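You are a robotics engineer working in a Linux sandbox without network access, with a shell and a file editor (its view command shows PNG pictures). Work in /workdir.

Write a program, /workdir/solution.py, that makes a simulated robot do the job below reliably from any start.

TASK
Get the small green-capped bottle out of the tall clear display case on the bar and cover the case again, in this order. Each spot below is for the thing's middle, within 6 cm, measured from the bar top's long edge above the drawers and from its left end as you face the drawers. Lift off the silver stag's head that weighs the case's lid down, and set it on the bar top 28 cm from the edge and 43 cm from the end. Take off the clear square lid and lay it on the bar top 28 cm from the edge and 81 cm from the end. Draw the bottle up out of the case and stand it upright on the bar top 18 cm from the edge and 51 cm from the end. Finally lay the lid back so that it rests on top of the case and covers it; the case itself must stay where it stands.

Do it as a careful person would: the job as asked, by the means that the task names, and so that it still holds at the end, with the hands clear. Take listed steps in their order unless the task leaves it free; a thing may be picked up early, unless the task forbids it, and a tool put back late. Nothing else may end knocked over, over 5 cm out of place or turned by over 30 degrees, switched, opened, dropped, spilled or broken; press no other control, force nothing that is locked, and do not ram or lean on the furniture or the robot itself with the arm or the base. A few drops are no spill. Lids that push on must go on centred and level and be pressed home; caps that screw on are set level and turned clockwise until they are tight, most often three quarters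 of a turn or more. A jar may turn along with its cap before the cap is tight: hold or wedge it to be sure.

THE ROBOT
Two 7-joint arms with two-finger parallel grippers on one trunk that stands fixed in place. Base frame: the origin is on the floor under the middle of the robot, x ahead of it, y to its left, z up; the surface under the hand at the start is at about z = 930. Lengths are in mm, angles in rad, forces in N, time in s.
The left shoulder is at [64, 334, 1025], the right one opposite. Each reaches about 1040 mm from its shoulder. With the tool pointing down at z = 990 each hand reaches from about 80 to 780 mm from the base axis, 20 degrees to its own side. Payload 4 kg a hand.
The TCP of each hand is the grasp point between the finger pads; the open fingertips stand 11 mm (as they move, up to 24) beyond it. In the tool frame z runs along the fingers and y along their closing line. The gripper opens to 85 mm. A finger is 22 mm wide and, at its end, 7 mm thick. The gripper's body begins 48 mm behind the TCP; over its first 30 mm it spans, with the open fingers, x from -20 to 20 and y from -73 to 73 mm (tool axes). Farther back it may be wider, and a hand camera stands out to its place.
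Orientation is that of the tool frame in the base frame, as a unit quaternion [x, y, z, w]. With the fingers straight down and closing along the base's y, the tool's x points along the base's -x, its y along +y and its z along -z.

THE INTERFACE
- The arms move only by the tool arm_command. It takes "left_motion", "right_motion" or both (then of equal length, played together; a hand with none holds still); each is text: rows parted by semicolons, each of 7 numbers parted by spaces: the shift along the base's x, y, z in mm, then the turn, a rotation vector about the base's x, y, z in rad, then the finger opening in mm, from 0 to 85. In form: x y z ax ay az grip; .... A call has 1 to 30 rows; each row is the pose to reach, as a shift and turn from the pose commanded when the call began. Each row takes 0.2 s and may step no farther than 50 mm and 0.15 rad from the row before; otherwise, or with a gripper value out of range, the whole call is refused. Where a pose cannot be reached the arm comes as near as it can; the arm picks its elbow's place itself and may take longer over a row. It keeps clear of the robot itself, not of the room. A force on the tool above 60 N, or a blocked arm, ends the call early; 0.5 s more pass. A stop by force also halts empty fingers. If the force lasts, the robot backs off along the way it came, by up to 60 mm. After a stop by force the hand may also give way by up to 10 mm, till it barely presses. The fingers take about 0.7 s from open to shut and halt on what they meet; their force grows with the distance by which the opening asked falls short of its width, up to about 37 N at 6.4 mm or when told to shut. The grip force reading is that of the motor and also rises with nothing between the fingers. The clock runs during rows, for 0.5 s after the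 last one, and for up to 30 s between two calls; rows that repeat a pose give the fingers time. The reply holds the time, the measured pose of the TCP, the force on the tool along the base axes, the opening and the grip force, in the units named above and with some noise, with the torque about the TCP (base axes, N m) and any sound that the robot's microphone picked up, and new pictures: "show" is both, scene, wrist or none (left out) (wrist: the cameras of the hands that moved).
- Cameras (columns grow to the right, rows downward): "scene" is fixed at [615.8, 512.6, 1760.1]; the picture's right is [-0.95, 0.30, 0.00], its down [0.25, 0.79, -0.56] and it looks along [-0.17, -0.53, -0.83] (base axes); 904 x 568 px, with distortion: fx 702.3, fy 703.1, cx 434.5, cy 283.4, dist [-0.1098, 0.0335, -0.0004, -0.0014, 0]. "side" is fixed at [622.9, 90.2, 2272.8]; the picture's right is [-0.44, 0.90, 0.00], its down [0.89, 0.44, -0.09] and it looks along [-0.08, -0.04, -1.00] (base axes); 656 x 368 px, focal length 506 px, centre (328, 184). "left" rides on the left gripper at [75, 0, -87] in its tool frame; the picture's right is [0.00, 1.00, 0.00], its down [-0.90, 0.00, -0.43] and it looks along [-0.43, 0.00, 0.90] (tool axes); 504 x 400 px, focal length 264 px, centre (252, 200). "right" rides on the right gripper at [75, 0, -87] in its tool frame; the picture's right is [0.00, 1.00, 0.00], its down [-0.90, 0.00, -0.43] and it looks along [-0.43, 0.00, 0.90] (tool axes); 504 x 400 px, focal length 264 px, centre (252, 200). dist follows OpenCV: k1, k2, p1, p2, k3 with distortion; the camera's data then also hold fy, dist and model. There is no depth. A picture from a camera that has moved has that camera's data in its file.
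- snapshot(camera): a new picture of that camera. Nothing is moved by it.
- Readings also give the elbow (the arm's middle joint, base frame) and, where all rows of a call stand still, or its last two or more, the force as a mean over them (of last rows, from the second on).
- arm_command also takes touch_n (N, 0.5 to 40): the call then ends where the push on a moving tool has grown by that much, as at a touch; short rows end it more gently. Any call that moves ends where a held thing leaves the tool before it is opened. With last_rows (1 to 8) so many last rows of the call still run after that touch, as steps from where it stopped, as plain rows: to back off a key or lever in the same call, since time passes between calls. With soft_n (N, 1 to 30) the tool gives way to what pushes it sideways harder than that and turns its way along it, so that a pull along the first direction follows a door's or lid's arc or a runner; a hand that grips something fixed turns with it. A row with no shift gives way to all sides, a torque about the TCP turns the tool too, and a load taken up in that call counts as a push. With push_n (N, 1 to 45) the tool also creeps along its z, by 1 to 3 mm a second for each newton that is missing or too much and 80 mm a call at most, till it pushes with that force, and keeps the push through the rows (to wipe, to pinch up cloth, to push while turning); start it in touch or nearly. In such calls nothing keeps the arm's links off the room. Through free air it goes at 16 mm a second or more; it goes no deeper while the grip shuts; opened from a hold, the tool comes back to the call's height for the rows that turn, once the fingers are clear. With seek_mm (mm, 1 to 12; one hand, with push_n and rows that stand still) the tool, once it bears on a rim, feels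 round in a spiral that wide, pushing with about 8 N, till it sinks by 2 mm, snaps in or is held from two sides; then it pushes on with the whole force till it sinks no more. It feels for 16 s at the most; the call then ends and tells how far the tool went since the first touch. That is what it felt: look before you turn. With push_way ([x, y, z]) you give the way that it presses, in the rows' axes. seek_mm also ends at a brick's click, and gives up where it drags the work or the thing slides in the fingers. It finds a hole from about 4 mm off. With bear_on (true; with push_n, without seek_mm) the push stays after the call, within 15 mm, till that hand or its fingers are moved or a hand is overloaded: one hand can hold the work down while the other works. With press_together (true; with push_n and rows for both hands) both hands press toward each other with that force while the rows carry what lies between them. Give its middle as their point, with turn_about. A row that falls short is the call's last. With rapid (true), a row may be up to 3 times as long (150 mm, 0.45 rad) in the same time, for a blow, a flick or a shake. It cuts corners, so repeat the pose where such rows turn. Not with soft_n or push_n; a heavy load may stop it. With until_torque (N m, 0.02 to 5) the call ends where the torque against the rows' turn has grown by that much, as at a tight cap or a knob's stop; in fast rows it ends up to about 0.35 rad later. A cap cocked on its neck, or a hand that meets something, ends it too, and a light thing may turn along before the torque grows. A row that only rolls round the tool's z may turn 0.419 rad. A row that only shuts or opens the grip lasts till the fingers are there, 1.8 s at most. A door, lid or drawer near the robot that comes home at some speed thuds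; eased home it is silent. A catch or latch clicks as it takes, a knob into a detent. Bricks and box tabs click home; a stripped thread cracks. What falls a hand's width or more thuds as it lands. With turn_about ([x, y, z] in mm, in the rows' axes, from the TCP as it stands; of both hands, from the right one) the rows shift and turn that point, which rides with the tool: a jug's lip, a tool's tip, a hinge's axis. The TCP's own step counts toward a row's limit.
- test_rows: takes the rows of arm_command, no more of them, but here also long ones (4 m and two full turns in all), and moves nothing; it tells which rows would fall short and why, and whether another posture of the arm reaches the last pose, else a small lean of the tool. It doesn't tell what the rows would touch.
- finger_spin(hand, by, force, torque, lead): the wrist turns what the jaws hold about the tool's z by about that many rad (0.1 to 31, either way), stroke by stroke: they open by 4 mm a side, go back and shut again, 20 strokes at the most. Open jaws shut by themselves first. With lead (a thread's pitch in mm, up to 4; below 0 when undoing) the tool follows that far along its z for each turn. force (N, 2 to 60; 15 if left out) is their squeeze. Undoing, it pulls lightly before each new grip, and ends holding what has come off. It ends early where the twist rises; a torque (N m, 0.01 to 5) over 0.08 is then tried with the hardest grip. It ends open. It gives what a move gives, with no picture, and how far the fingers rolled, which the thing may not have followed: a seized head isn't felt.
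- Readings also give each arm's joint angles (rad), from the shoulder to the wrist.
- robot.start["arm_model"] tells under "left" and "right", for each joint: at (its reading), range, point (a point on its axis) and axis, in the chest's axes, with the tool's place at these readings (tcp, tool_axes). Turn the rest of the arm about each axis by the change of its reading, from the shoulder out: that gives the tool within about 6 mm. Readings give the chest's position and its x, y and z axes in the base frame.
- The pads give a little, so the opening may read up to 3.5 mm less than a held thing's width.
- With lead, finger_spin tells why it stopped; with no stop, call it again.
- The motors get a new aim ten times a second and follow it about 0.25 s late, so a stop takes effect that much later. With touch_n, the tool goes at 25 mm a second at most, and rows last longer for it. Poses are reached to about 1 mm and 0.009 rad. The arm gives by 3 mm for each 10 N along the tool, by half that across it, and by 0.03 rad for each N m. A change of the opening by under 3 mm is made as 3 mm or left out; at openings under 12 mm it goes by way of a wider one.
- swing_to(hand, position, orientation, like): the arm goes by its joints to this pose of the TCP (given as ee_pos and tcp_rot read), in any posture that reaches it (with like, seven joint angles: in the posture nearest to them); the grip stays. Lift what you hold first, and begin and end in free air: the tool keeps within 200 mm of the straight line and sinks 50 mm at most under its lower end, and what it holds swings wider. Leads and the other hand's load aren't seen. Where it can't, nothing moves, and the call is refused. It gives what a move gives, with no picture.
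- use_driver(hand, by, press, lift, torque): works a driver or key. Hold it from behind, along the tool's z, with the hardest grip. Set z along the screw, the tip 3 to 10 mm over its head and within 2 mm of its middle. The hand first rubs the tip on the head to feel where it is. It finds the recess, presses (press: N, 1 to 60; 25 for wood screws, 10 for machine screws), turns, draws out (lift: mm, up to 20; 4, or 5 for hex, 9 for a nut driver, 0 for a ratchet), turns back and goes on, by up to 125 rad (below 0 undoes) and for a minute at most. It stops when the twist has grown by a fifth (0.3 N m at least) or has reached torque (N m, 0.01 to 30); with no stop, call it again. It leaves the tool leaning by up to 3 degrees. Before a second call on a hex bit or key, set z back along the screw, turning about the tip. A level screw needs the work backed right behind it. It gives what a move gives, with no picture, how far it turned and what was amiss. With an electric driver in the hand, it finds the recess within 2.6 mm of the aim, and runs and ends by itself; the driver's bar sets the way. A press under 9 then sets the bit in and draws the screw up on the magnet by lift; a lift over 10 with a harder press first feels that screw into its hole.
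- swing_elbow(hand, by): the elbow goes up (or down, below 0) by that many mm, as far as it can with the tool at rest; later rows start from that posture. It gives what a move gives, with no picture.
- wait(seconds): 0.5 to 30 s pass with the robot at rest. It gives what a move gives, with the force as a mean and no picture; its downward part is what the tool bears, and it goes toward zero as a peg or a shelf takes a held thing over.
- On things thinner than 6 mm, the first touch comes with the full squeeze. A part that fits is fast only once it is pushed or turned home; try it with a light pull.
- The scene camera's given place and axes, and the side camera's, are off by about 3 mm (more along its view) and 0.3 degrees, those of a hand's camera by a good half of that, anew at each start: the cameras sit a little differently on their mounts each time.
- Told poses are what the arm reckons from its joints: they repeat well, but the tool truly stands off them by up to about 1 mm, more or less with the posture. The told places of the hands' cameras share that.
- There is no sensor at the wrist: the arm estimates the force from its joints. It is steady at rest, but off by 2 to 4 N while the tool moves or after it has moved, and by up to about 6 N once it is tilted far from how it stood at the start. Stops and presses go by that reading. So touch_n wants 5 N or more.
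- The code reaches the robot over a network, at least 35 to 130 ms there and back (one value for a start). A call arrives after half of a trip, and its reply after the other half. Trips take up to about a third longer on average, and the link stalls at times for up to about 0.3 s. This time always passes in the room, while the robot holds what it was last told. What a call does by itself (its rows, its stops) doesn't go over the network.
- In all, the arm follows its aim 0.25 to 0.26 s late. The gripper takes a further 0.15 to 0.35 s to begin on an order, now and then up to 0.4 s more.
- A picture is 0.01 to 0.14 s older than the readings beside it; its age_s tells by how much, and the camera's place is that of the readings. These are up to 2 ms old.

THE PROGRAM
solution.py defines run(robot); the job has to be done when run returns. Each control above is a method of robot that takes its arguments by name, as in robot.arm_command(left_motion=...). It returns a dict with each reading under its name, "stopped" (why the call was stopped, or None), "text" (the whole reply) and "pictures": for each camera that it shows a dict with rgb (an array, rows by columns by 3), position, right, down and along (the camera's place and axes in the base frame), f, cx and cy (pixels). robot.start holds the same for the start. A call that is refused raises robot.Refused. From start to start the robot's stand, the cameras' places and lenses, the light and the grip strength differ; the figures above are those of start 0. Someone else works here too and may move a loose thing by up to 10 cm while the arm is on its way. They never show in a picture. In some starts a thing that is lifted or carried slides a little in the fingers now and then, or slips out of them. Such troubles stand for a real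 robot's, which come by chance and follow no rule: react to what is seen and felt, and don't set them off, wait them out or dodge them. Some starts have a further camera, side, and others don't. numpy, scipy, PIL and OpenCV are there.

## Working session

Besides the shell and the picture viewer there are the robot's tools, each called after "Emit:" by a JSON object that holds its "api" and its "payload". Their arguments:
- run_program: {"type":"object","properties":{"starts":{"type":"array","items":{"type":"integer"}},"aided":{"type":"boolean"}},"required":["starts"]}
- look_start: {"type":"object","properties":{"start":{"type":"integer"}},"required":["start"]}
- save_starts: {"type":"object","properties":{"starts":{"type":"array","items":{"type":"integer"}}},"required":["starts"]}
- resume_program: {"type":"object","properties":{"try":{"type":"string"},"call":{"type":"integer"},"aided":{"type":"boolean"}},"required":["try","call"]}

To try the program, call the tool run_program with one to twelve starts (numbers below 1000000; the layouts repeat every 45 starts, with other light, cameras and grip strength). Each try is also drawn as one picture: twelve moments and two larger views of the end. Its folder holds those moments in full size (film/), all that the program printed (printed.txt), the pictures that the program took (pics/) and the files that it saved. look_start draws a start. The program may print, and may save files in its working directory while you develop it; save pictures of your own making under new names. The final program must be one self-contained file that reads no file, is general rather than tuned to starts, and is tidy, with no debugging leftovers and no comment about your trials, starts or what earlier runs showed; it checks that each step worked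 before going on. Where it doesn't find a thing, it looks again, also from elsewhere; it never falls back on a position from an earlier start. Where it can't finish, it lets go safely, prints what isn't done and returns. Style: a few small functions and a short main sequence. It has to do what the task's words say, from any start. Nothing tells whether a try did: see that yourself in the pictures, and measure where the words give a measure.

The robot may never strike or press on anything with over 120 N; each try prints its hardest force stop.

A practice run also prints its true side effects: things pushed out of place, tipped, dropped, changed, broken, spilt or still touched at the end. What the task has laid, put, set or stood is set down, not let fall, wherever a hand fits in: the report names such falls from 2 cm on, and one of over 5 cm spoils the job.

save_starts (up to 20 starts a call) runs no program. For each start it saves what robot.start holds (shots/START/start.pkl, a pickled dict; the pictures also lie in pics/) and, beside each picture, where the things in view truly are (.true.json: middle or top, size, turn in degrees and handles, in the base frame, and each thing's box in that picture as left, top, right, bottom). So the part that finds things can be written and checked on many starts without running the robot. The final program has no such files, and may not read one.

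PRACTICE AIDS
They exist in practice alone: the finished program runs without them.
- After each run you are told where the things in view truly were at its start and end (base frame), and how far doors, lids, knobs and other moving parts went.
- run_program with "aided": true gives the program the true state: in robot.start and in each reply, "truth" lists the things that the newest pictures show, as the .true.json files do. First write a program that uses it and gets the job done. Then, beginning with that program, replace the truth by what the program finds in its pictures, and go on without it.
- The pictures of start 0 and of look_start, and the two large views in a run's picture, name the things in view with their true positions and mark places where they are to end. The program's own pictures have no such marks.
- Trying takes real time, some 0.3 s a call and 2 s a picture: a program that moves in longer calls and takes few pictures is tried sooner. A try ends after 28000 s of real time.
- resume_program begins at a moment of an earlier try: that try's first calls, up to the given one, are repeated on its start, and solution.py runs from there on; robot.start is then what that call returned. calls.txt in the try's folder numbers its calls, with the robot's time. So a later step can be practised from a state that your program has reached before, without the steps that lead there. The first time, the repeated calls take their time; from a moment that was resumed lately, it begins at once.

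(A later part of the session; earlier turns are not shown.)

Emit:
{"api": "run_program", "payload": {"starts": [70125,81236,92347,103458,114569,125670,236781,347892,458903,569014,670125,781236]}}

```text
start 70125: the program ran to its end; ended at 196 s after 126 calls; force stops 0; side effects: none; picture: runs/060_start70125/film.png
truly, at the start (base frame, mm): stag head pourer middle [652.0, 49.0, 1099.0], turned 0.0 degrees; bar top top [748.0, 50.0, 930.0], turned -90.0 degrees; display case lid middle [650.0, 50.0, 1070.0], turned 0.0 degrees; clear display case middle [650.0, 50.0, 1000.0], turned 0.0 degrees
truly, at the end (base frame, mm): stag head pourer middle [651.0, 231.0, 956.0], turned -2.0 degrees; bar top top [748.0, 50.0, 930.0], turned -90.0 degrees; display case lid middle [650.0, 52.0, 1070.0], turned 0.0 degrees; green-capped bottle middle [552.0, 152.0, 976.0], turned -90.0 degrees; clear display case middle [650.0, 52.0, 1000.0], turned 2.0 degrees; green bottle cap middle [552.0, 152.0, 1023.0], turned -90.0 degrees
truly, parts that move: top left bar cupboard drawer slides from 0 (shut) to 455 (open) mm: 0 at the start, 0 to 0 on the way, 0 at the end; second left bar cupboard drawer slides from 0 (shut) to 455 (open) mm: 0 at the start, 0 to 0 on the way, 0 at the end; gift box lid turns from 0 (shut) to 170 (open) degrees: -0 at the start, -0 to -0 on the way, -0 at the end

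start 81236: the program ran to its end; ended at 181 s after 122 calls; force stops 0; side effects: none; picture: runs/060_start81236/film.png
truly, at the start (base frame, mm): stag head pourer middle [602.0, -1.0, 1099.0], turned 0.0 degrees; bar top top [697.0, 0.0, 930.0], turned -90.0 degrees; display case lid middle [600.0, 0.0, 1070.0], turned 0.0 degrees; clear display case middle [600.0, 0.0, 1000.0], turned 0.0 degrees
truly, at the end (base frame, mm): stag head pourer middle [601.0, 181.0, 956.0], turned 1.0 degrees; bar top top [697.0, 0.0, 930.0], turned -90.0 degrees; display case lid middle [600.0, 1.0, 1070.0], turned 1.0 degrees; green-capped bottle middle [501.0, 101.0, 976.0], turned -90.0 degrees; clear display case middle [600.0, 1.0, 1000.0], turned 0.0 degrees; green bottle cap middle [501.0, 101.0, 1023.0], turned -90.0 degrees
truly, parts that move: top left bar cupboard drawer slides from 0 (shut) to 455 (open) mm: 0 at the start, 0 to 0 on the way, 0 at the end; right bar cupboard drawer slides from 0 (shut) to 455 (open) mm: 0 at the start, 0 to 0 on the way, 0 at the end; second left bar cupboard drawer slides from 0 (shut) to 455 (open) mm: 0 at the start, 0 to 0 on the way, 0 at the end; atomiser button slides from 0 (shut) to 4 (open) mm: -0 at the start, -0 to -0 on the way, -0 at the end; gift box lid turns from 0 (shut) to 170 (open) degrees: -0 at the start, -0 to -0 on the way, -0 at the end

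start 92347: the program ran to its end; ended at 200 s after 133 calls; force stops 0; side effects: none; picture: runs/060_start92347/film.png
truly, at the start (base frame, mm): stag head pourer middle [602.0, -51.0, 1099.0], turned 0.0 degrees; bar top top [697.0, -50.0, 930.0], turned -90.0 degrees; display case lid middle [600.0, -50.0, 1070.0], turned 0.0 degrees; clear display case middle [600.0, -50.0, 1000.0], turned 0.0 degrees
truly, at the end (base frame, mm): stag head pourer middle [602.0, 131.0, 956.0], turned 1.0 degrees; bar top top [697.0, -50.0, 930.0], turned -90.0 degrees; display case lid middle [602.0, -49.0, 1070.0], turned -1.0 degrees; green-capped bottle middle [500.0, 53.0, 976.0], turned -90.0 degrees; clear display case middle [602.0, -48.0, 1000.0], turned -1.0 degrees; green bottle cap middle [500.0, 53.0, 1023.0], turned -90.0 degrees
truly, parts that move: right bar cupboard drawer slides from 0 (shut) to 455 (open) mm: 0 at the start, 0 to 0 on the way, 0 at the end; top left bar cupboard drawer slides from 0 (shut) to 455 (open) mm: 0 at the start, 0 to 0 on the way, 0 at the end; second left bar cupboard drawer slides from 0 (shut) to 455 (open) mm: 0 at the start, 0 to 0 on the way, 0 at the end; gift box lid turns from 0 (shut) to 170 (open) degrees: -0 at the start, -0 to -0 on the way, -0 at the end
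lid: it is not where it was

start 103458: the program ran to its end; ended at 203 s after 137 calls; force stops 0; side effects: none; picture: runs/060_start103458/film.png
truly, at the start (base frame, mm): stag head pourer middle [552.0, -1.0, 1099.0], turned 0.0 degrees; bar top top [647.0, 0.0, 930.0], turned -90.0 degrees; display case lid middle [550.0, 0.0, 1070.0], turned 0.0 degrees; clear display case middle [550.0, 0.0, 1000.0], turned 0.0 degrees
truly, at the end (base frame, mm): stag head pourer middle [552.0, 183.0, 956.0], turned -3.0 degrees; bar top top [647.0, 0.0, 930.0], turned -90.0 degrees; display case lid middle [551.0, 0.0, 1070.0], turned 0.0 degrees; green-capped bottle middle [450.0, 102.0, 976.0], turned -90.0 degrees; clear display case middle [550.0, 0.0, 1000.0], turned 0.0 degrees; green bottle cap middle [450.0, 102.0, 1023.0], turned -90.0 degrees; hip flask cap middle [772.0, -443.0, 1022.0], turned -102.0 degrees; round hip flask middle [772.0, -443.0, 977.0], turned -102.0 degrees
truly, parts that move: atomiser button slides from 0 (shut) to 4 (open) mm: -0 at the start, -0 to -0 on the way, -0 at the end; gift box lid turns from 0 (shut) to 170 (open) degrees: -0 at the start, -0 to -0 on the way, -0 at the end
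lid: it slipped out of the fingers

start 114569: the program ran to its end; ended at 203 s after 121 calls; force stops 0; side effects: none; picture: runs/060_start114569/film.png
truly, at the start (base frame, mm): stag head pourer middle [652.0, -1.0, 1099.0], turned 0.0 degrees; bar top top [747.0, 0.0, 930.0], turned -90.0 degrees; display case lid middle [650.0, 0.0, 1070.0], turned 0.0 degrees; clear display case middle [650.0, 0.0, 1000.0], turned 0.0 degrees
truly, at the end (base frame, mm): stag head pourer middle [652.0, 183.0, 956.0], turned 1.0 degrees; bar top top [747.0, 0.0, 930.0], turned -90.0 degrees; display case lid middle [651.0, 2.0, 1070.0], turned -1.0 degrees; green-capped bottle middle [552.0, 102.0, 976.0], turned -90.0 degrees; clear display case middle [651.0, 2.0, 1000.0], turned -1.0 degrees; green bottle cap middle [552.0, 102.0, 1023.0], turned -90.0 degrees
truly, parts that move: top left bar cupboard drawer slides from 0 (shut) to 455 (open) mm: 0 at the start, 0 to 0 on the way, 0 at the end; second left bar cupboard drawer slides from 0 (shut) to 455 (open) mm: 0 at the start, 0 to 0 on the way, 0 at the end; gift box lid turns from 0 (shut) to 170 (open) degrees: -0 at the start, -0 to -0 on the way, -0 at the end

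start 125670: the program ran to its end; ended at 263 s after 182 calls; force stops 0; side effects: none; picture: runs/060_start125670/film.png
truly, at the start (base frame, mm): stag head pourer middle [652.0, 49.0, 1099.0], turned 0.0 degrees; bar top top [748.0, 50.0, 930.0], turned -90.0 degrees; display case lid middle [650.0, 50.0, 1070.0], turned 0.0 degrees; clear display case middle [650.0, 50.0, 1000.0], turned 0.0 degrees
truly, at the end (base frame, mm): stag head pourer middle [650.0, 232.0, 956.0], turned -151.0 degrees; bar top top [748.0, 50.0, 930.0], turned -90.0 degrees; display case lid middle [652.0, 47.0, 1070.0], turned -2.0 degrees; green-capped bottle middle [550.0, 150.0, 976.0], turned -91.0 degrees; clear display case middle [652.0, 47.0, 1000.0], turned -1.0 degrees; green bottle cap middle [550.0, 150.0, 1023.0], turned -91.0 degrees
truly, parts that move: top left bar cupboard drawer slides from 0 (shut) to 455 (open) mm: 0 at the start, 0 to 0 on the way, 0 at the end; second left bar cupboard drawer slides from 0 (shut) to 455 (open) mm: 0 at the start, 0 to 0 on the way, 0 at the end; gift box lid turns from 0 (shut) to 170 (open) degrees: -0 at the start, -0 to -0 on the way, -0 at the end
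stag's head: it slipped out of the fingers
lid: it slipped out of the fingers
lid: it is not where it was

start 236781: the program ran to its end; ended at 178 s after 118 calls; force stops 0; side effects: none; picture: runs/060_start236781/film.png
truly, at the start (base frame, mm): stag head pourer middle [602.0, -51.0, 1099.0], turned 0.0 degrees; bar top top [697.0, -50.0, 930.0], turned -90.0 degrees; display case lid middle [600.0, -50.0, 1070.0], turned 0.0 degrees; clear display case middle [600.0, -50.0, 1000.0], turned 0.0 degrees
truly, at the end (base frame, mm): stag head pourer middle [603.0, 130.0, 956.0], turned 0.0 degrees; bar top top [697.0, -50.0, 930.0], turned -90.0 degrees; display case lid middle [600.0, -49.0, 1070.0], turned 0.0 degrees; green-capped bottle middle [501.0, 51.0, 976.0], turned -90.0 degrees; clear display case middle [600.0, -50.0, 1000.0], turned 0.0 degrees; green bottle cap middle [501.0, 51.0, 1023.0], turned -90.0 degrees
truly, parts that move: right bar cupboard drawer slides from 0 (shut) to 455 (open) mm: 0 at the start, 0 to 0 on the way, 0 at the end; top left bar cupboard drawer slides from 0 (shut) to 455 (open) mm: 0 at the start, 0 to 0 on the way, 0 at the end; second left bar cupboard drawer slides from 0 (shut) to 455 (open) mm: 0 at the start, 0 to 0 on the way, 0 at the end; atomiser button slides from 0 (shut) to 4 (open) mm: -0 at the start, -0 to -0 on the way, -0 at the end

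start 347892: the program ran to its end; ended at 223 s after 149 calls; force stops 0; side effects: none; picture: runs/060_start347892/film.png
truly, at the start (base frame, mm): stag head pourer middle [552.0, -1.0, 1099.0], turned 0.0 degrees; bar top top [647.0, 0.0, 930.0], turned -90.0 degrees; display case lid middle [550.0, 0.0, 1070.0], turned 0.0 degrees; clear display case middle [550.0, 0.0, 1000.0], turned 0.0 degrees
truly, at the end (base frame, mm): stag head pourer middle [551.0, 178.0, 956.0], turned 2.0 degrees; bar top top [647.0, 0.0, 930.0], turned -90.0 degrees; display case lid middle [550.0, -2.0, 1070.0], turned -2.0 degrees; green-capped bottle middle [449.0, 99.0, 976.0], turned -153.0 degrees; clear display case middle [550.0, -2.0, 1000.0], turned -1.0 degrees; green bottle cap middle [449.0, 99.0, 1023.0], turned -153.0 degrees; hip flask cap middle [772.0, -443.0, 1022.0], turned -102.0 degrees; round hip flask middle [772.0, -443.0, 977.0], turned -102.0 degrees
truly, parts that move: gift box lid turns from 0 (shut) to 170 (open) degrees: -0 at the start, -0 to -0 on the way, -0 at the end
lid: it is not where it was

start 458903: the program ran to its end; ended at 258 s after 169 calls; force stops 0; side effects: none; picture: runs/060_start458903/film.png
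truly, at the start (base frame, mm): stag head pourer middle [652.0, -1.0, 1099.0], turned 0.0 degrees; bar top top [747.0, 0.0, 930.0], turned -90.0 degrees; display case lid middle [650.0, 0.0, 1070.0], turned 0.0 degrees; clear display case middle [650.0, 0.0, 1000.0], turned 0.0 degrees
truly, at the end (base frame, mm): stag head pourer middle [651.0, 186.0, 956.0], turned 71.0 degrees; bar top top [747.0, 0.0, 930.0], turned -90.0 degrees; display case lid middle [649.0, -1.0, 1070.0], turned -1.0 degrees; green-capped bottle middle [550.0, 104.0, 976.0], turned -90.0 degrees; clear display case middle [649.0, 0.0, 1000.0], turned 1.0 degrees; green bottle cap middle [550.0, 104.0, 1023.0], turned -90.0 degrees
truly, parts that move: top left bar cupboard drawer slides from 0 (shut) to 455 (open) mm: 0 at the start, 0 to 0 on the way, 0 at the end; second left bar cupboard drawer slides from 0 (shut) to 455 (open) mm: 0 at the start, 0 to 0 on the way, 0 at the end; atomiser button slides from 0 (shut) to 4 (open) mm: -0 at the start, -0 to -0 on the way, -0 at the end
stag's head: it slipped out of the fingers
stag's head: it slipped out of the fingers

start 569014: the program ran to its end; ended at 178 s after 118 calls; force stops 0; side effects: none; picture: runs/060_start569014/film.png
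truly, at the start (base frame, mm): stag head pourer middle [652.0, -1.0, 1099.0], turned 0.0 degrees; bar top top [747.0, 0.0, 930.0], turned -90.0 degrees; display case lid middle [650.0, 0.0, 1070.0], turned 0.0 degrees; clear display case middle [650.0, 0.0, 1000.0], turned 0.0 degrees
truly, at the end (base frame, mm): stag head pourer middle [654.0, 183.0, 956.0], turned 1.0 degrees; bar top top [747.0, 0.0, 930.0], turned -90.0 degrees; display case lid middle [645.0, 2.0, 1070.0], turned -5.0 degrees; green-capped bottle middle [550.0, 102.0, 976.0], turned -173.0 degrees; clear display case middle [646.0, 2.0, 1000.0], turned -5.0 degrees; green bottle cap middle [550.0, 102.0, 1023.0], turned -173.0 degrees
truly, parts that move: top left bar cupboard drawer slides from 0 (shut) to 455 (open) mm: 0 at the start, 0 to 0 on the way, 0 at the end; second left bar cupboard drawer slides from 0 (shut) to 455 (open) mm: 0 at the start, 0 to 0 on the way, 0 at the end

start 670125: the program ran to its end; ended at 183 s after 118 calls; force stops 0; side effects: none; picture: runs/060_start670125/film.png
truly, at the start (base frame, mm): stag head pourer middle [652.0, 49.0, 1099.0], turned 0.0 degrees; bar top top [748.0, 50.0, 930.0], turned -90.0 degrees; display case lid middle [650.0, 50.0, 1070.0], turned 0.0 degrees; clear display case middle [650.0, 50.0, 1000.0], turned 0.0 degrees
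truly, at the end (base frame, mm): stag head pourer middle [650.0, 231.0, 956.0], turned 1.0 degrees; bar top top [748.0, 50.0, 930.0], turned -90.0 degrees; display case lid middle [649.0, 50.0, 1070.0], turned 0.0 degrees; green-capped bottle middle [553.0, 153.0, 976.0], turned -90.0 degrees; clear display case middle [650.0, 50.0, 1000.0], turned 0.0 degrees; green bottle cap middle [553.0, 153.0, 1023.0], turned -90.0 degrees
truly, parts that move: top left bar cupboard drawer slides from 0 (shut) to 455 (open) mm: 0 at the start, 0 to 0 on the way, 0 at the end; second left bar cupboard drawer slides from 0 (shut) to 455 (open) mm: 0 at the start, 0 to 0 on the way, 0 at the end; atomiser button slides from 0 (shut) to 4 (open) mm: -0 at the start, -0 to -0 on the way, -0 at the end; gift box lid turns from 0 (shut) to 170 (open) degrees: -0 at the start, -0 to -0 on the way, -0 at the end

start 781236: the program ran to its end; ended at 181 s after 122 calls; force stops 0; side effects: none; picture: runs/060_start781236/film.png
truly, at the start (base frame, mm): stag head pourer middle [602.0, -51.0, 1099.0], turned 0.0 degrees; bar top top [697.0, -50.0, 930.0], turned -90.0 degrees; display case lid middle [600.0, -50.0, 1070.0], turned 0.0 degrees; clear display case middle [600.0, -50.0, 1000.0], turned 0.0 degrees
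truly, at the end (base frame, mm): stag head pourer middle [602.0, 132.0, 956.0], turned 2.0 degrees; bar top top [697.0, -50.0, 930.0], turned -90.0 degrees; display case lid middle [599.0, -49.0, 1070.0], turned 0.0 degrees; green-capped bottle middle [503.0, 53.0, 976.0], turned -90.0 degrees; clear display case middle [600.0, -49.0, 1000.0], turned 0.0 degrees; green bottle cap middle [503.0, 53.0, 1023.0], turned -90.0 degrees
truly, parts that move: right bar cupboard drawer slides from 0 (shut) to 455 (open) mm: 0 at the start, 0 to 0 on the way, 0 at the end; top left bar cupboard drawer slides from 0 (shut) to 455 (open) mm: 0 at the start, 0 to 0 on the way, 0 at the end; second left bar cupboard drawer slides from 0 (shut) to 455 (open) mm: 0 at the start, 0 to 0 on the way, 0 at the end; atomiser button slides from 0 (shut) to 4 (open) mm: -0 at the start, -0 to -0 on the way, -0 at the end
```

View /workdir/runs/060_start569014/film.png

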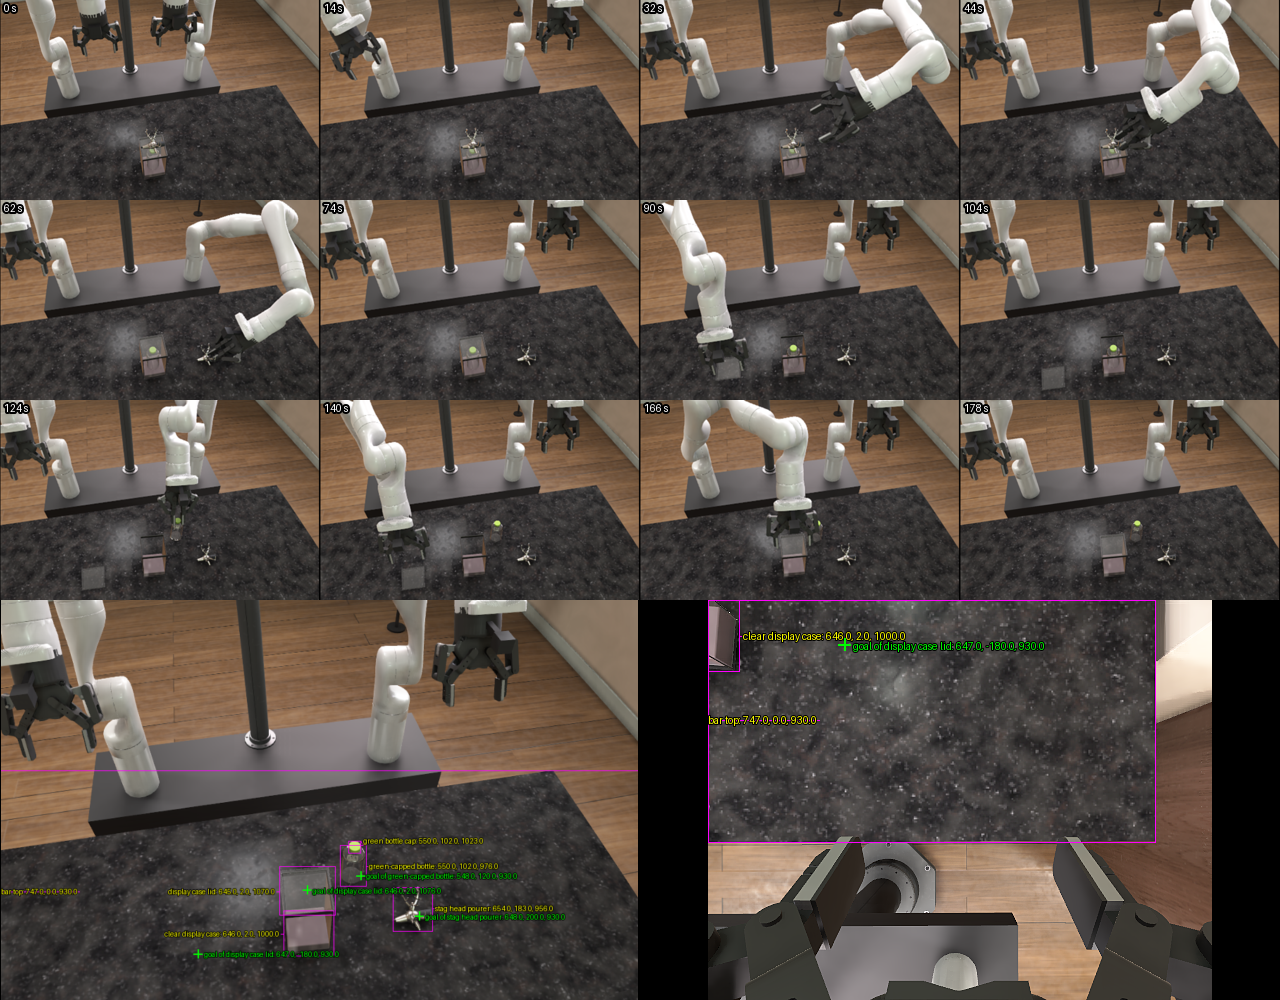

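```bash
cd /workdir && for r in 569014 347892; do echo "== $r"; awk '$1>52{printf "%s:%s%s ", $1, $2, ($4=="snapshot"?"S":($4=="test_rows"?"t":""))} END{print ""}' runs/060_start$r/calls.txt | cut -c1-1000; done
```

```text
== 569014
53:84.9 54:86.5 55:90.1 56:92.9 57:97.0 58:98.6 59:99.7 60:99.8t 61:101.0 62:101.0S 63:101.2t 64:103.8 65:103.9t 66:107.1 67:107.2S 68:107.5t 69:107.7t 70:109.7 71:110.9 72:111.0S 73:111.8 74:114.5 75:116.1 76:117.7 77:121.7 78:124.5 79:128.7 80:130.2 81:131.2 82:131.3t 83:132.4 84:134.4 85:134.5S 86:134.9t 87:137.2 88:137.3t 89:139.9 90:140.0S 91:140.2t 92:140.5t 93:141.7 94:141.8S 95:142.6 96:145.3 97:148.8 98:149.6 99:151.2 100:153.0 101:157.2 102:158.2 103:158.3S 104:159.5 105:159.5S 106:164.4 107:166.2 108:167.2 109:167.3t 110:168.4 111:168.5S 112:168.8t 113:171.9 114:172.0t 115:174.4 116:174.5S 117:175.4t 118:177.8 
== 347892
53:84.3 54:85.9 55:89.8 56:92.5 57:96.6 58:98.2 59:99.3 60:99.4t 61:100.5 62:100.6S 63:100.8t 64:103.2 65:103.3t 66:106.3 67:106.4S 68:106.6t 69:106.7t 70:108.9 71:111.7 72:111.7S 73:112.5 74:115.3 75:116.7 76:118.3 77:119.2 78:120.0 79:122.1 80:123.6 81:124.6 82:124.7t 83:127.5 84:129.5 85:129.5S 86:129.8t 87:130.1t 88:132.1 89:133.2 90:133.3S 91:134.1 92:136.7 93:138.1 94:139.7 95:143.7 96:146.2 97:150.4 98:152.0 99:153.0 100:153.1t 101:154.3 102:156.4 103:156.5S 104:156.9t 105:159.3 106:159.4t 107:161.9 108:162.0S 109:162.2t 110:162.5t 111:163.7 112:163.8S 113:164.8 114:164.8t 115:166.0 116:166.1S 117:166.3t 118:168.1 119:168.2S 120:168.7t 121:170.5 122:170.6S 123:170.8t 124:171.1t 125:172.3 126:172.4S 127:173.2 128:176.0 129:179.2 130:180.0 131:181.4 132:183.0 133:187.2 134:188.2 135:188.3S 136:192.1 137:209.5 138:211.5 139:212.4 140:212.6t 141:213.7 142:213.8S 143:214.1t 144:217.1 145:217.2t 146:219.5 147:219.6S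 148:220.6t 149:222.7 
```

```bash
cd /workdir && cat > solution.py <<'E'
def run(robot):
    s=robot.start
    print({k:s[k] for k in ('time','left_ee_pos','left_grip_width','left_grip_force','stopped')})
    r=robot.snapshot(camera='left')
    print([(t['name'],t['centre'],t['yaw'],t['tilt']) for t in r.get('truth',[]) if 'bottle' in t['name'] or 'clear display' in t['name']])
E
```

```text
(no output)
```

Emit:
{"api": "resume_program", "payload": {"try": "060_start569014", "call": 76, "aided": true}}

```text
start 569014: the program ran to its end; ended at 118 s after 1 calls; force stops 0; side effects: dash bottle/cap is still touched; picture: runs/061_start569014/film.png
truly, at the start (base frame, mm): stag head pourer middle [652.0, -1.0, 1099.0], turned 0.0 degrees; bar top top [747.0, 0.0, 930.0], turned -90.0 degrees; display case lid middle [650.0, 0.0, 1070.0], turned 0.0 degrees; clear display case middle [650.0, 0.0, 1000.0], turned 0.0 degrees
truly, at the end (base frame, mm): stag head pourer middle [654.0, 183.0, 956.0], turned 1.0 degrees; bar top top [747.0, 0.0, 930.0], turned -90.0 degrees; display case lid middle [651.0, -199.0, 933.0], turned -1.0 degrees; green-capped bottle middle [644.0, 3.0, 1005.0], turned -173.0 degrees; clear display case middle [646.0, 2.0, 1000.0], turned -5.0 degrees; green bottle cap middle [644.0, 4.0, 1051.0], turned -173.0 degrees; ice cube middle [911.0, 53.0, 1020.0], turned -155.0 degrees; ice cube middle [931.0, 62.0, 1035.0], turned -52.0 degrees; ice cube middle [940.0, 43.0, 1019.0], turned -63.0 degrees; mixing glass middle [931.0, 63.0, 1005.0], turned -90.0 degrees; julep strainer middle [979.0, -195.0, 941.0], turned -94.0 degrees; bar spoon middle [968.0, -136.0, 938.0], turned 174.0 degrees
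truly, parts that move: top left bar cupboard drawer slides from 0 (shut) to 455 (open) mm: 0 at the start, 0 to 0 on the way, 0 at the end; second left bar cupboard drawer slides from 0 (shut) to 455 (open) mm: 0 at the start, 0 to 0 on the way, 0 at the end; right bar cupboard drawer slides from 0 (shut) to 455 (open) mm: 0 at the start, 0 to 0 on the way, 0 at the end
{'time': 117.7, 'left_ee_pos': [642.1, 3.3, 1066.9], 'left_grip_width': 21.1, 'left_grip_force': 29.8, 'stopped': None}
[('green-capped bottle', [644.0, 3.0, 1005.0], -173.0, 0), ('clear display case', [646.0, 2.0, 1000.0], -5.0, 0), ('green bottle cap', [644.0, 4.0, 1051.0], -173.0, 0)]
```

Emit:
{"api": "resume_program", "payload": {"try": "060_start569014", "call": 77, "aided": true}}

```text
start 569014: the program ran to its end; ended at 122 s after 1 calls; force stops 0; side effects: dash bottle/cap is still touched; picture: runs/062_start569014/film.png
truly, at the start (base frame, mm): stag head pourer middle [652.0, -1.0, 1099.0], turned 0.0 degrees; bar top top [747.0, 0.0, 930.0], turned -90.0 degrees; display case lid middle [650.0, 0.0, 1070.0], turned 0.0 degrees; clear display case middle [650.0, 0.0, 1000.0], turned 0.0 degrees
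truly, at the end (base frame, mm): stag head pourer middle [654.0, 183.0, 956.0], turned 1.0 degrees; bar top top [747.0, 0.0, 930.0], turned -90.0 degrees; display case lid middle [651.0, -199.0, 933.0], turned -1.0 degrees; green-capped bottle middle [550.0, 102.0, 1042.0], turned -173.0 degrees; clear display case middle [646.0, 2.0, 1000.0], turned -5.0 degrees; green bottle cap middle [550.0, 102.0, 1088.0], turned -173.0 degrees; ice cube middle [911.0, 53.0, 1020.0], turned -155.0 degrees; ice cube middle [931.0, 62.0, 1035.0], turned -52.0 degrees; mixing glass middle [931.0, 63.0, 1005.0], turned -90.0 degrees; ice cube middle [940.0, 43.0, 1019.0], turned -63.0 degrees
{'time': 121.7, 'left_ee_pos': [548.3, 101.6, 1103.9], 'left_grip_width': 21.1, 'left_grip_force': 29.3, 'stopped': None}
[('green-capped bottle', [550.0, 101.0, 1042.0], -173.0, 0), ('clear display case', [646.0, 2.0, 1000.0], -5.0, 0), ('green bottle cap', [550.0, 102.0, 1088.0], -173.0, 0)]
```

```bash
cd /workdir && cp dev/core.py solution.py && md5sum solution.py
```

```text
3573b231b480af66c5fa29bc3ff06648  solution.py
```

```bash
cd /workdir && cat > solution.py <<'E'
def run(robot):
    s=robot.start
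    print({k:s[k] for k in ('time','right_ee_pos','right_ft_force','right_grip_width','right_grip_force','stopped')}, [l for l in s['text'].split('\n') if 'heard' in l])
    r=robot.snapshot(camera='right')
    print([(t['name'],t['centre'],t['yaw'],t['tilt']) for t in r.get('truth',[]) if 'bottle' in t['name'] or 'display' in t['name']])
E
```

```text
(no output)
```

Emit:
{"api": "resume_program", "payload": {"try": "060_start569014", "call": 54, "aided": true}}

```text
start 569014: the program ran to its end; ended at 87 s after 1 calls; force stops 0; side effects: display case is still touched; case lid is still touched; picture: runs/063_start569014/film.png
truly, at the start (base frame, mm): stag head pourer middle [652.0, -1.0, 1099.0], turned 0.0 degrees; bar top top [747.0, 0.0, 930.0], turned -90.0 degrees; display case lid middle [650.0, 0.0, 1070.0], turned 0.0 degrees; clear display case middle [650.0, 0.0, 1000.0], turned 0.0 degrees
truly, at the end (base frame, mm): stag head pourer middle [654.0, 183.0, 956.0], turned 1.0 degrees; bar top top [747.0, 0.0, 930.0], turned -90.0 degrees; display case lid middle [650.0, 0.0, 1070.0], turned 0.0 degrees; clear display case middle [650.0, 0.0, 1000.0], turned 0.0 degrees; ice cube middle [911.0, 53.0, 1020.0], turned -155.0 degrees; ice cube middle [931.0, 62.0, 1035.0], turned -52.0 degrees; ice cube middle [940.0, 43.0, 1019.0], turned -63.0 degrees; mixing glass middle [931.0, 63.0, 1005.0], turned -90.0 degrees; julep strainer middle [979.0, -195.0, 941.0], turned -94.0 degrees; bar spoon middle [968.0, -136.0, 938.0], turned 174.0 degrees; top left bar cupboard drawer middle [621.0, 300.0, 777.0], slid to 0.0 (shut 0.0, open 455.0); right bar cupboard drawer middle [621.0, -300.0, 777.0], slid to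 0.0 (shut 0.0, open 455.0)
truly, parts that move: top left bar cupboard drawer slides from 0 (shut) to 455 (open) mm: 0 at the start, 0 to 0 on the way, 0 at the end; second left bar cupboard drawer slides from 0 (shut) to 455 (open) mm: 0 at the start, 0 to 0 on the way, 0 at the end; right bar cupboard drawer slides from 0 (shut) to 455 (open) mm: 0 at the start, 0 to 0 on the way, 0 at the end
{'time': 86.5, 'right_ee_pos': [651.1, 0.7, 1081.4], 'right_ft_force': [0.4, 0.3, 0.1], 'right_grip_width': 74.1, 'right_grip_force': 28.2, 'stopped': None} []
[('display case lid', [650.0, 0.0, 1070.0], 0.0, 0), ('clear display case', [650.0, 0.0, 1000.0], 0.0, 0)]
```

Emit:
{"api": "resume_program", "payload": {"try": "060_start569014", "call": 55, "aided": true}}

```text
start 569014: the program ran to its end; ended at 90 s after 1 calls; force stops 0; side effects: case lid is still touched; picture: runs/064_start569014/film.png
truly, at the start (base frame, mm): stag head pourer middle [652.0, -1.0, 1099.0], turned 0.0 degrees; bar top top [747.0, 0.0, 930.0], turned -90.0 degrees; display case lid middle [650.0, 0.0, 1070.0], turned 0.0 degrees; clear display case middle [650.0, 0.0, 1000.0], turned 0.0 degrees
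truly, at the end (base frame, mm): stag head pourer middle [654.0, 183.0, 956.0], turned 1.0 degrees; bar top top [747.0, 0.0, 930.0], turned -90.0 degrees; display case lid middle [651.0, -199.0, 1006.0], turned -3.0 degrees; green-capped bottle middle [644.0, 3.0, 1004.0], turned -173.0 degrees; clear display case middle [646.0, 2.0, 1000.0], turned -5.0 degrees; green bottle cap middle [644.0, 3.0, 1051.0], turned -173.0 degrees; julep strainer middle [979.0, -195.0, 941.0], turned -94.0 degrees; bar spoon middle [968.0, -136.0, 938.0], turned 174.0 degrees; ice cube middle [911.0, 53.0, 1020.0], turned -155.0 degrees; ice cube middle [940.0, 43.0, 1019.0], turned -63.0 degrees; ice cube middle [931.0, 62.0, 1035.0], turned -52.0 degrees; mixing glass middle [931.0, 63.0, 1005.0], turned -90.0 degrees
{'time': 90.1, 'right_ee_pos': [652.4, -199.1, 1014.6], 'right_ft_force': [0.6, 1.0, -0.5], 'right_grip_width': 75.3, 'right_grip_force': 31.9, 'stopped': None} []
[('display case lid', [651.0, -199.0, 1006.0], -3.0, 2), ('clear display case', [646.0, 2.0, 1000.0], -5.0, 0)]
```

```bash
cd /workdir && cp dev/core.py solution.py && md5sum solution.py
```

```text
3573b231b480af66c5fa29bc3ff06648  solution.py
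```

```bash
cd /workdir && cat > solution.py <<'E'
def run(robot):
    for dz in (3,3,3,3,6):
        s=robot.arm_command(right_motion='0 0 %g 0 0 0 64'%dz)
        r=robot.snapshot(camera='right')
        print(s['right_ee_pos'],s['right_ft_force'],s['right_grip_width'],[(t['name'][-4:],t['centre'],t['yaw'],t['tilt']) for t in r.get('truth',[]) if 'display' in t['name']])
E
```

```text
(no output)
```

Emit:
{"api": "resume_program", "payload": {"try": "060_start569014", "call": 54, "aided": true}}

```text
start 569014: the program ran to its end; ended at 91 s after 10 calls; force stops 0; side effects: case lid is still touched; picture: runs/065_start569014/film.png
truly, at the start (base frame, mm): stag head pourer middle [652.0, -1.0, 1099.0], turned 0.0 degrees; bar top top [747.0, 0.0, 930.0], turned -90.0 degrees; display case lid middle [650.0, 0.0, 1070.0], turned 0.0 degrees; clear display case middle [650.0, 0.0, 1000.0], turned 0.0 degrees
truly, at the end (base frame, mm): stag head pourer middle [654.0, 183.0, 956.0], turned 1.0 degrees; bar top top [747.0, 0.0, 930.0], turned -90.0 degrees; display case lid middle [650.0, 1.0, 1090.0], turned -4.0 degrees; green-capped bottle middle [638.0, 10.0, 1004.0], turned -165.0 degrees; clear display case middle [646.0, 2.0, 1000.0], turned -4.0 degrees; ice cube middle [911.0, 53.0, 1020.0], turned -155.0 degrees; ice cube middle [931.0, 62.0, 1035.0], turned -52.0 degrees; ice cube middle [940.0, 43.0, 1019.0], turned -63.0 degrees; mixing glass middle [931.0, 63.0, 1005.0], turned -90.0 degrees; julep strainer middle [979.0, -195.0, 941.0], turned -94.0 degrees; bar spoon middle [968.0, -136.0, 938.0], turned 174.0 degrees
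[651.0, 0.8, 1083.3] [-0.3, 0.1, -0.4] 75.7 [(' lid', [650.0, 1.0, 1075.0], -4.0, 1), ('case', [646.0, 2.0, 1000.0], -4.0, 0)]
[650.8, 0.6, 1087.0] [-0.3, 0.4, -1.3] 75.7 [(' lid', [650.0, 1.0, 1079.0], -4.0, 1), ('case', [646.0, 2.0, 1000.0], -4.0, 0)]
[650.9, 0.6, 1090.2] [0.1, 0.8, -0.7] 75.7 [(' lid', [650.0, 1.0, 1082.0], -4.0, 1), ('case', [646.0, 2.0, 1000.0], -4.0, 0)]
[651.1, 0.6, 1092.8] [0.0, 0.4, -2.1] 75.7 [(' lid', [650.0, 1.0, 1084.0], -4.0, 1), ('case', [646.0, 2.0, 1000.0], -4.0, 0)]
[651.2, 0.4, 1098.4] [0.7, 0.4, -0.5] 75.7 [(' lid', [650.0, 1.0, 1090.0], -4.0, 1), ('case', [646.0, 2.0, 1000.0], -4.0, 0)]
```

Emit:
{"api": "resume_program", "payload": {"try": "060_start347892", "call": 54, "aided": true}}

```text
start 347892: the program ran to its end; ended at 90 s after 10 calls; force stops 0; side effects: case lid is still touched; picture: runs/066_start347892/film.png
truly, at the start (base frame, mm): stag head pourer middle [552.0, -1.0, 1099.0], turned 0.0 degrees; bar top top [647.0, 0.0, 930.0], turned -90.0 degrees; display case lid middle [550.0, 0.0, 1070.0], turned 0.0 degrees; clear display case middle [550.0, 0.0, 1000.0], turned 0.0 degrees
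truly, at the end (base frame, mm): stag head pourer middle [551.0, 178.0, 956.0], turned 2.0 degrees; bar top top [647.0, 0.0, 930.0], turned -90.0 degrees; display case lid middle [550.0, 1.0, 1088.0], turned 0.0 degrees; green-capped bottle middle [550.0, 0.0, 1004.0], turned -90.0 degrees; clear display case middle [550.0, 0.0, 1000.0], turned 0.0 degrees; ice cube middle [811.0, 53.0, 1020.0], turned -155.0 degrees; ice cube middle [831.0, 62.0, 1035.0], turned -52.0 degrees; ice cube middle [840.0, 43.0, 1019.0], turned -63.0 degrees; mixing glass middle [831.0, 63.0, 1005.0], turned -90.0 degrees; julep strainer middle [879.0, -195.0, 941.0], turned -94.0 degrees; bar spoon middle [868.0, -136.0, 938.0], turned 174.0 degrees
[549.1, 0.9, 1083.6] [-0.5, 1.4, -2.4] 74.0 [(' lid', [550.0, 1.0, 1073.0], 0.0, 0), ('case', [550.0, 0.0, 1000.0], 0.0, 0)]
[549.3, 1.0, 1087.0] [-0.9, 1.5, -1.9] 74.0 [(' lid', [550.0, 1.0, 1076.0], 0.0, 0), ('case', [550.0, 0.0, 1000.0], 0.0, 0)]
[549.0, 0.8, 1089.4] [-0.1, 0.8, -1.4] 74.0 [(' lid', [550.0, 1.0, 1079.0], 0.0, 0), ('case', [550.0, 0.0, 1000.0], 0.0, 0)]
[549.2, 0.8, 1092.8] [-0.9, 2.4, -2.5] 74.0 [(' lid', [550.0, 1.0, 1082.0], 0.0, 0), ('case', [550.0, 0.0, 1000.0], 0.0, 0)]
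[549.1, 0.7, 1098.7] [-1.3, 1.3, -1.9] 74.0 [(' lid', [550.0, 1.0, 1088.0], 0.0, 0), ('case', [550.0, 0.0, 1000.0], 0.0, 0)]
```

```bash
cd /workdir && cp dev/core.py solution.py && md5sum solution.py
```

```text
3573b231b480af66c5fa29bc3ff06648  solution.py
```

```bash
cd /workdir && cat > solution.py <<'E'
def run(robot):
    print(robot.start['right_ee_pos'],robot.start['right_grip_width'])
    robot.snapshot(camera='right')
E
```

```text
(no output)
```

Emit:
{"api": "resume_program", "payload": {"try": "060_start347892", "call": 55, "aided": true}}

```text
start 347892: the program ran to its end; ended at 90 s after 1 calls; force stops 0; side effects: case lid is still touched; picture: runs/067_start347892/film.png
truly, at the start (base frame, mm): stag head pourer middle [552.0, -1.0, 1099.0], turned 0.0 degrees; bar top top [647.0, 0.0, 930.0], turned -90.0 degrees; display case lid middle [550.0, 0.0, 1070.0], turned 0.0 degrees; clear display case middle [550.0, 0.0, 1000.0], turned 0.0 degrees
truly, at the end (base frame, mm): stag head pourer middle [551.0, 178.0, 956.0], turned 2.0 degrees; bar top top [647.0, 0.0, 930.0], turned -90.0 degrees; display case lid middle [549.0, -201.0, 1006.0], turned -2.0 degrees; green-capped bottle middle [548.0, 3.0, 1004.0], turned -152.0 degrees; clear display case middle [549.0, -3.0, 1000.0], turned -2.0 degrees; green bottle cap middle [548.0, 3.0, 1051.0], turned -152.0 degrees; julep strainer middle [879.0, -195.0, 941.0], turned -94.0 degrees; hip flask cap middle [772.0, -443.0, 1022.0], turned -102.0 degrees; round hip flask middle [772.0, -443.0, 977.0], turned -102.0 degrees; bar spoon middle [868.0, -136.0, 938.0], turned 174.0 degrees; gift box lid middle [842.0, -402.0, 1053.0], turned to -0.0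 degrees (shut 0.0, open 170.0); cream gift box middle [844.0, -404.0, 991.0], turned -49.0 degrees; playing card box middle [871.0, -361.0, 975.0], turned -49.0 degrees; ice cube middle [811.0, 53.0, 1020.0], turned -155.0 degrees; ice cube middle [840.0, 43.0, 1019.0], turned -63.0 degrees; cut-glass tumbler middle [911.0, -315.0, 972.0], turned -80.0 degrees
truly, parts that move: gift box lid turns from 0 (shut) to 170 (open) degrees: -0 at the start, -0 to -0 on the way, -0 at the end
[548.0, -200.8, 1014.2] 75.2
```

```bash
cd /workdir && cp dev/core.py solution.py && md5sum solution.py
```

```text
3573b231b480af66c5fa29bc3ff06648  solution.py
```

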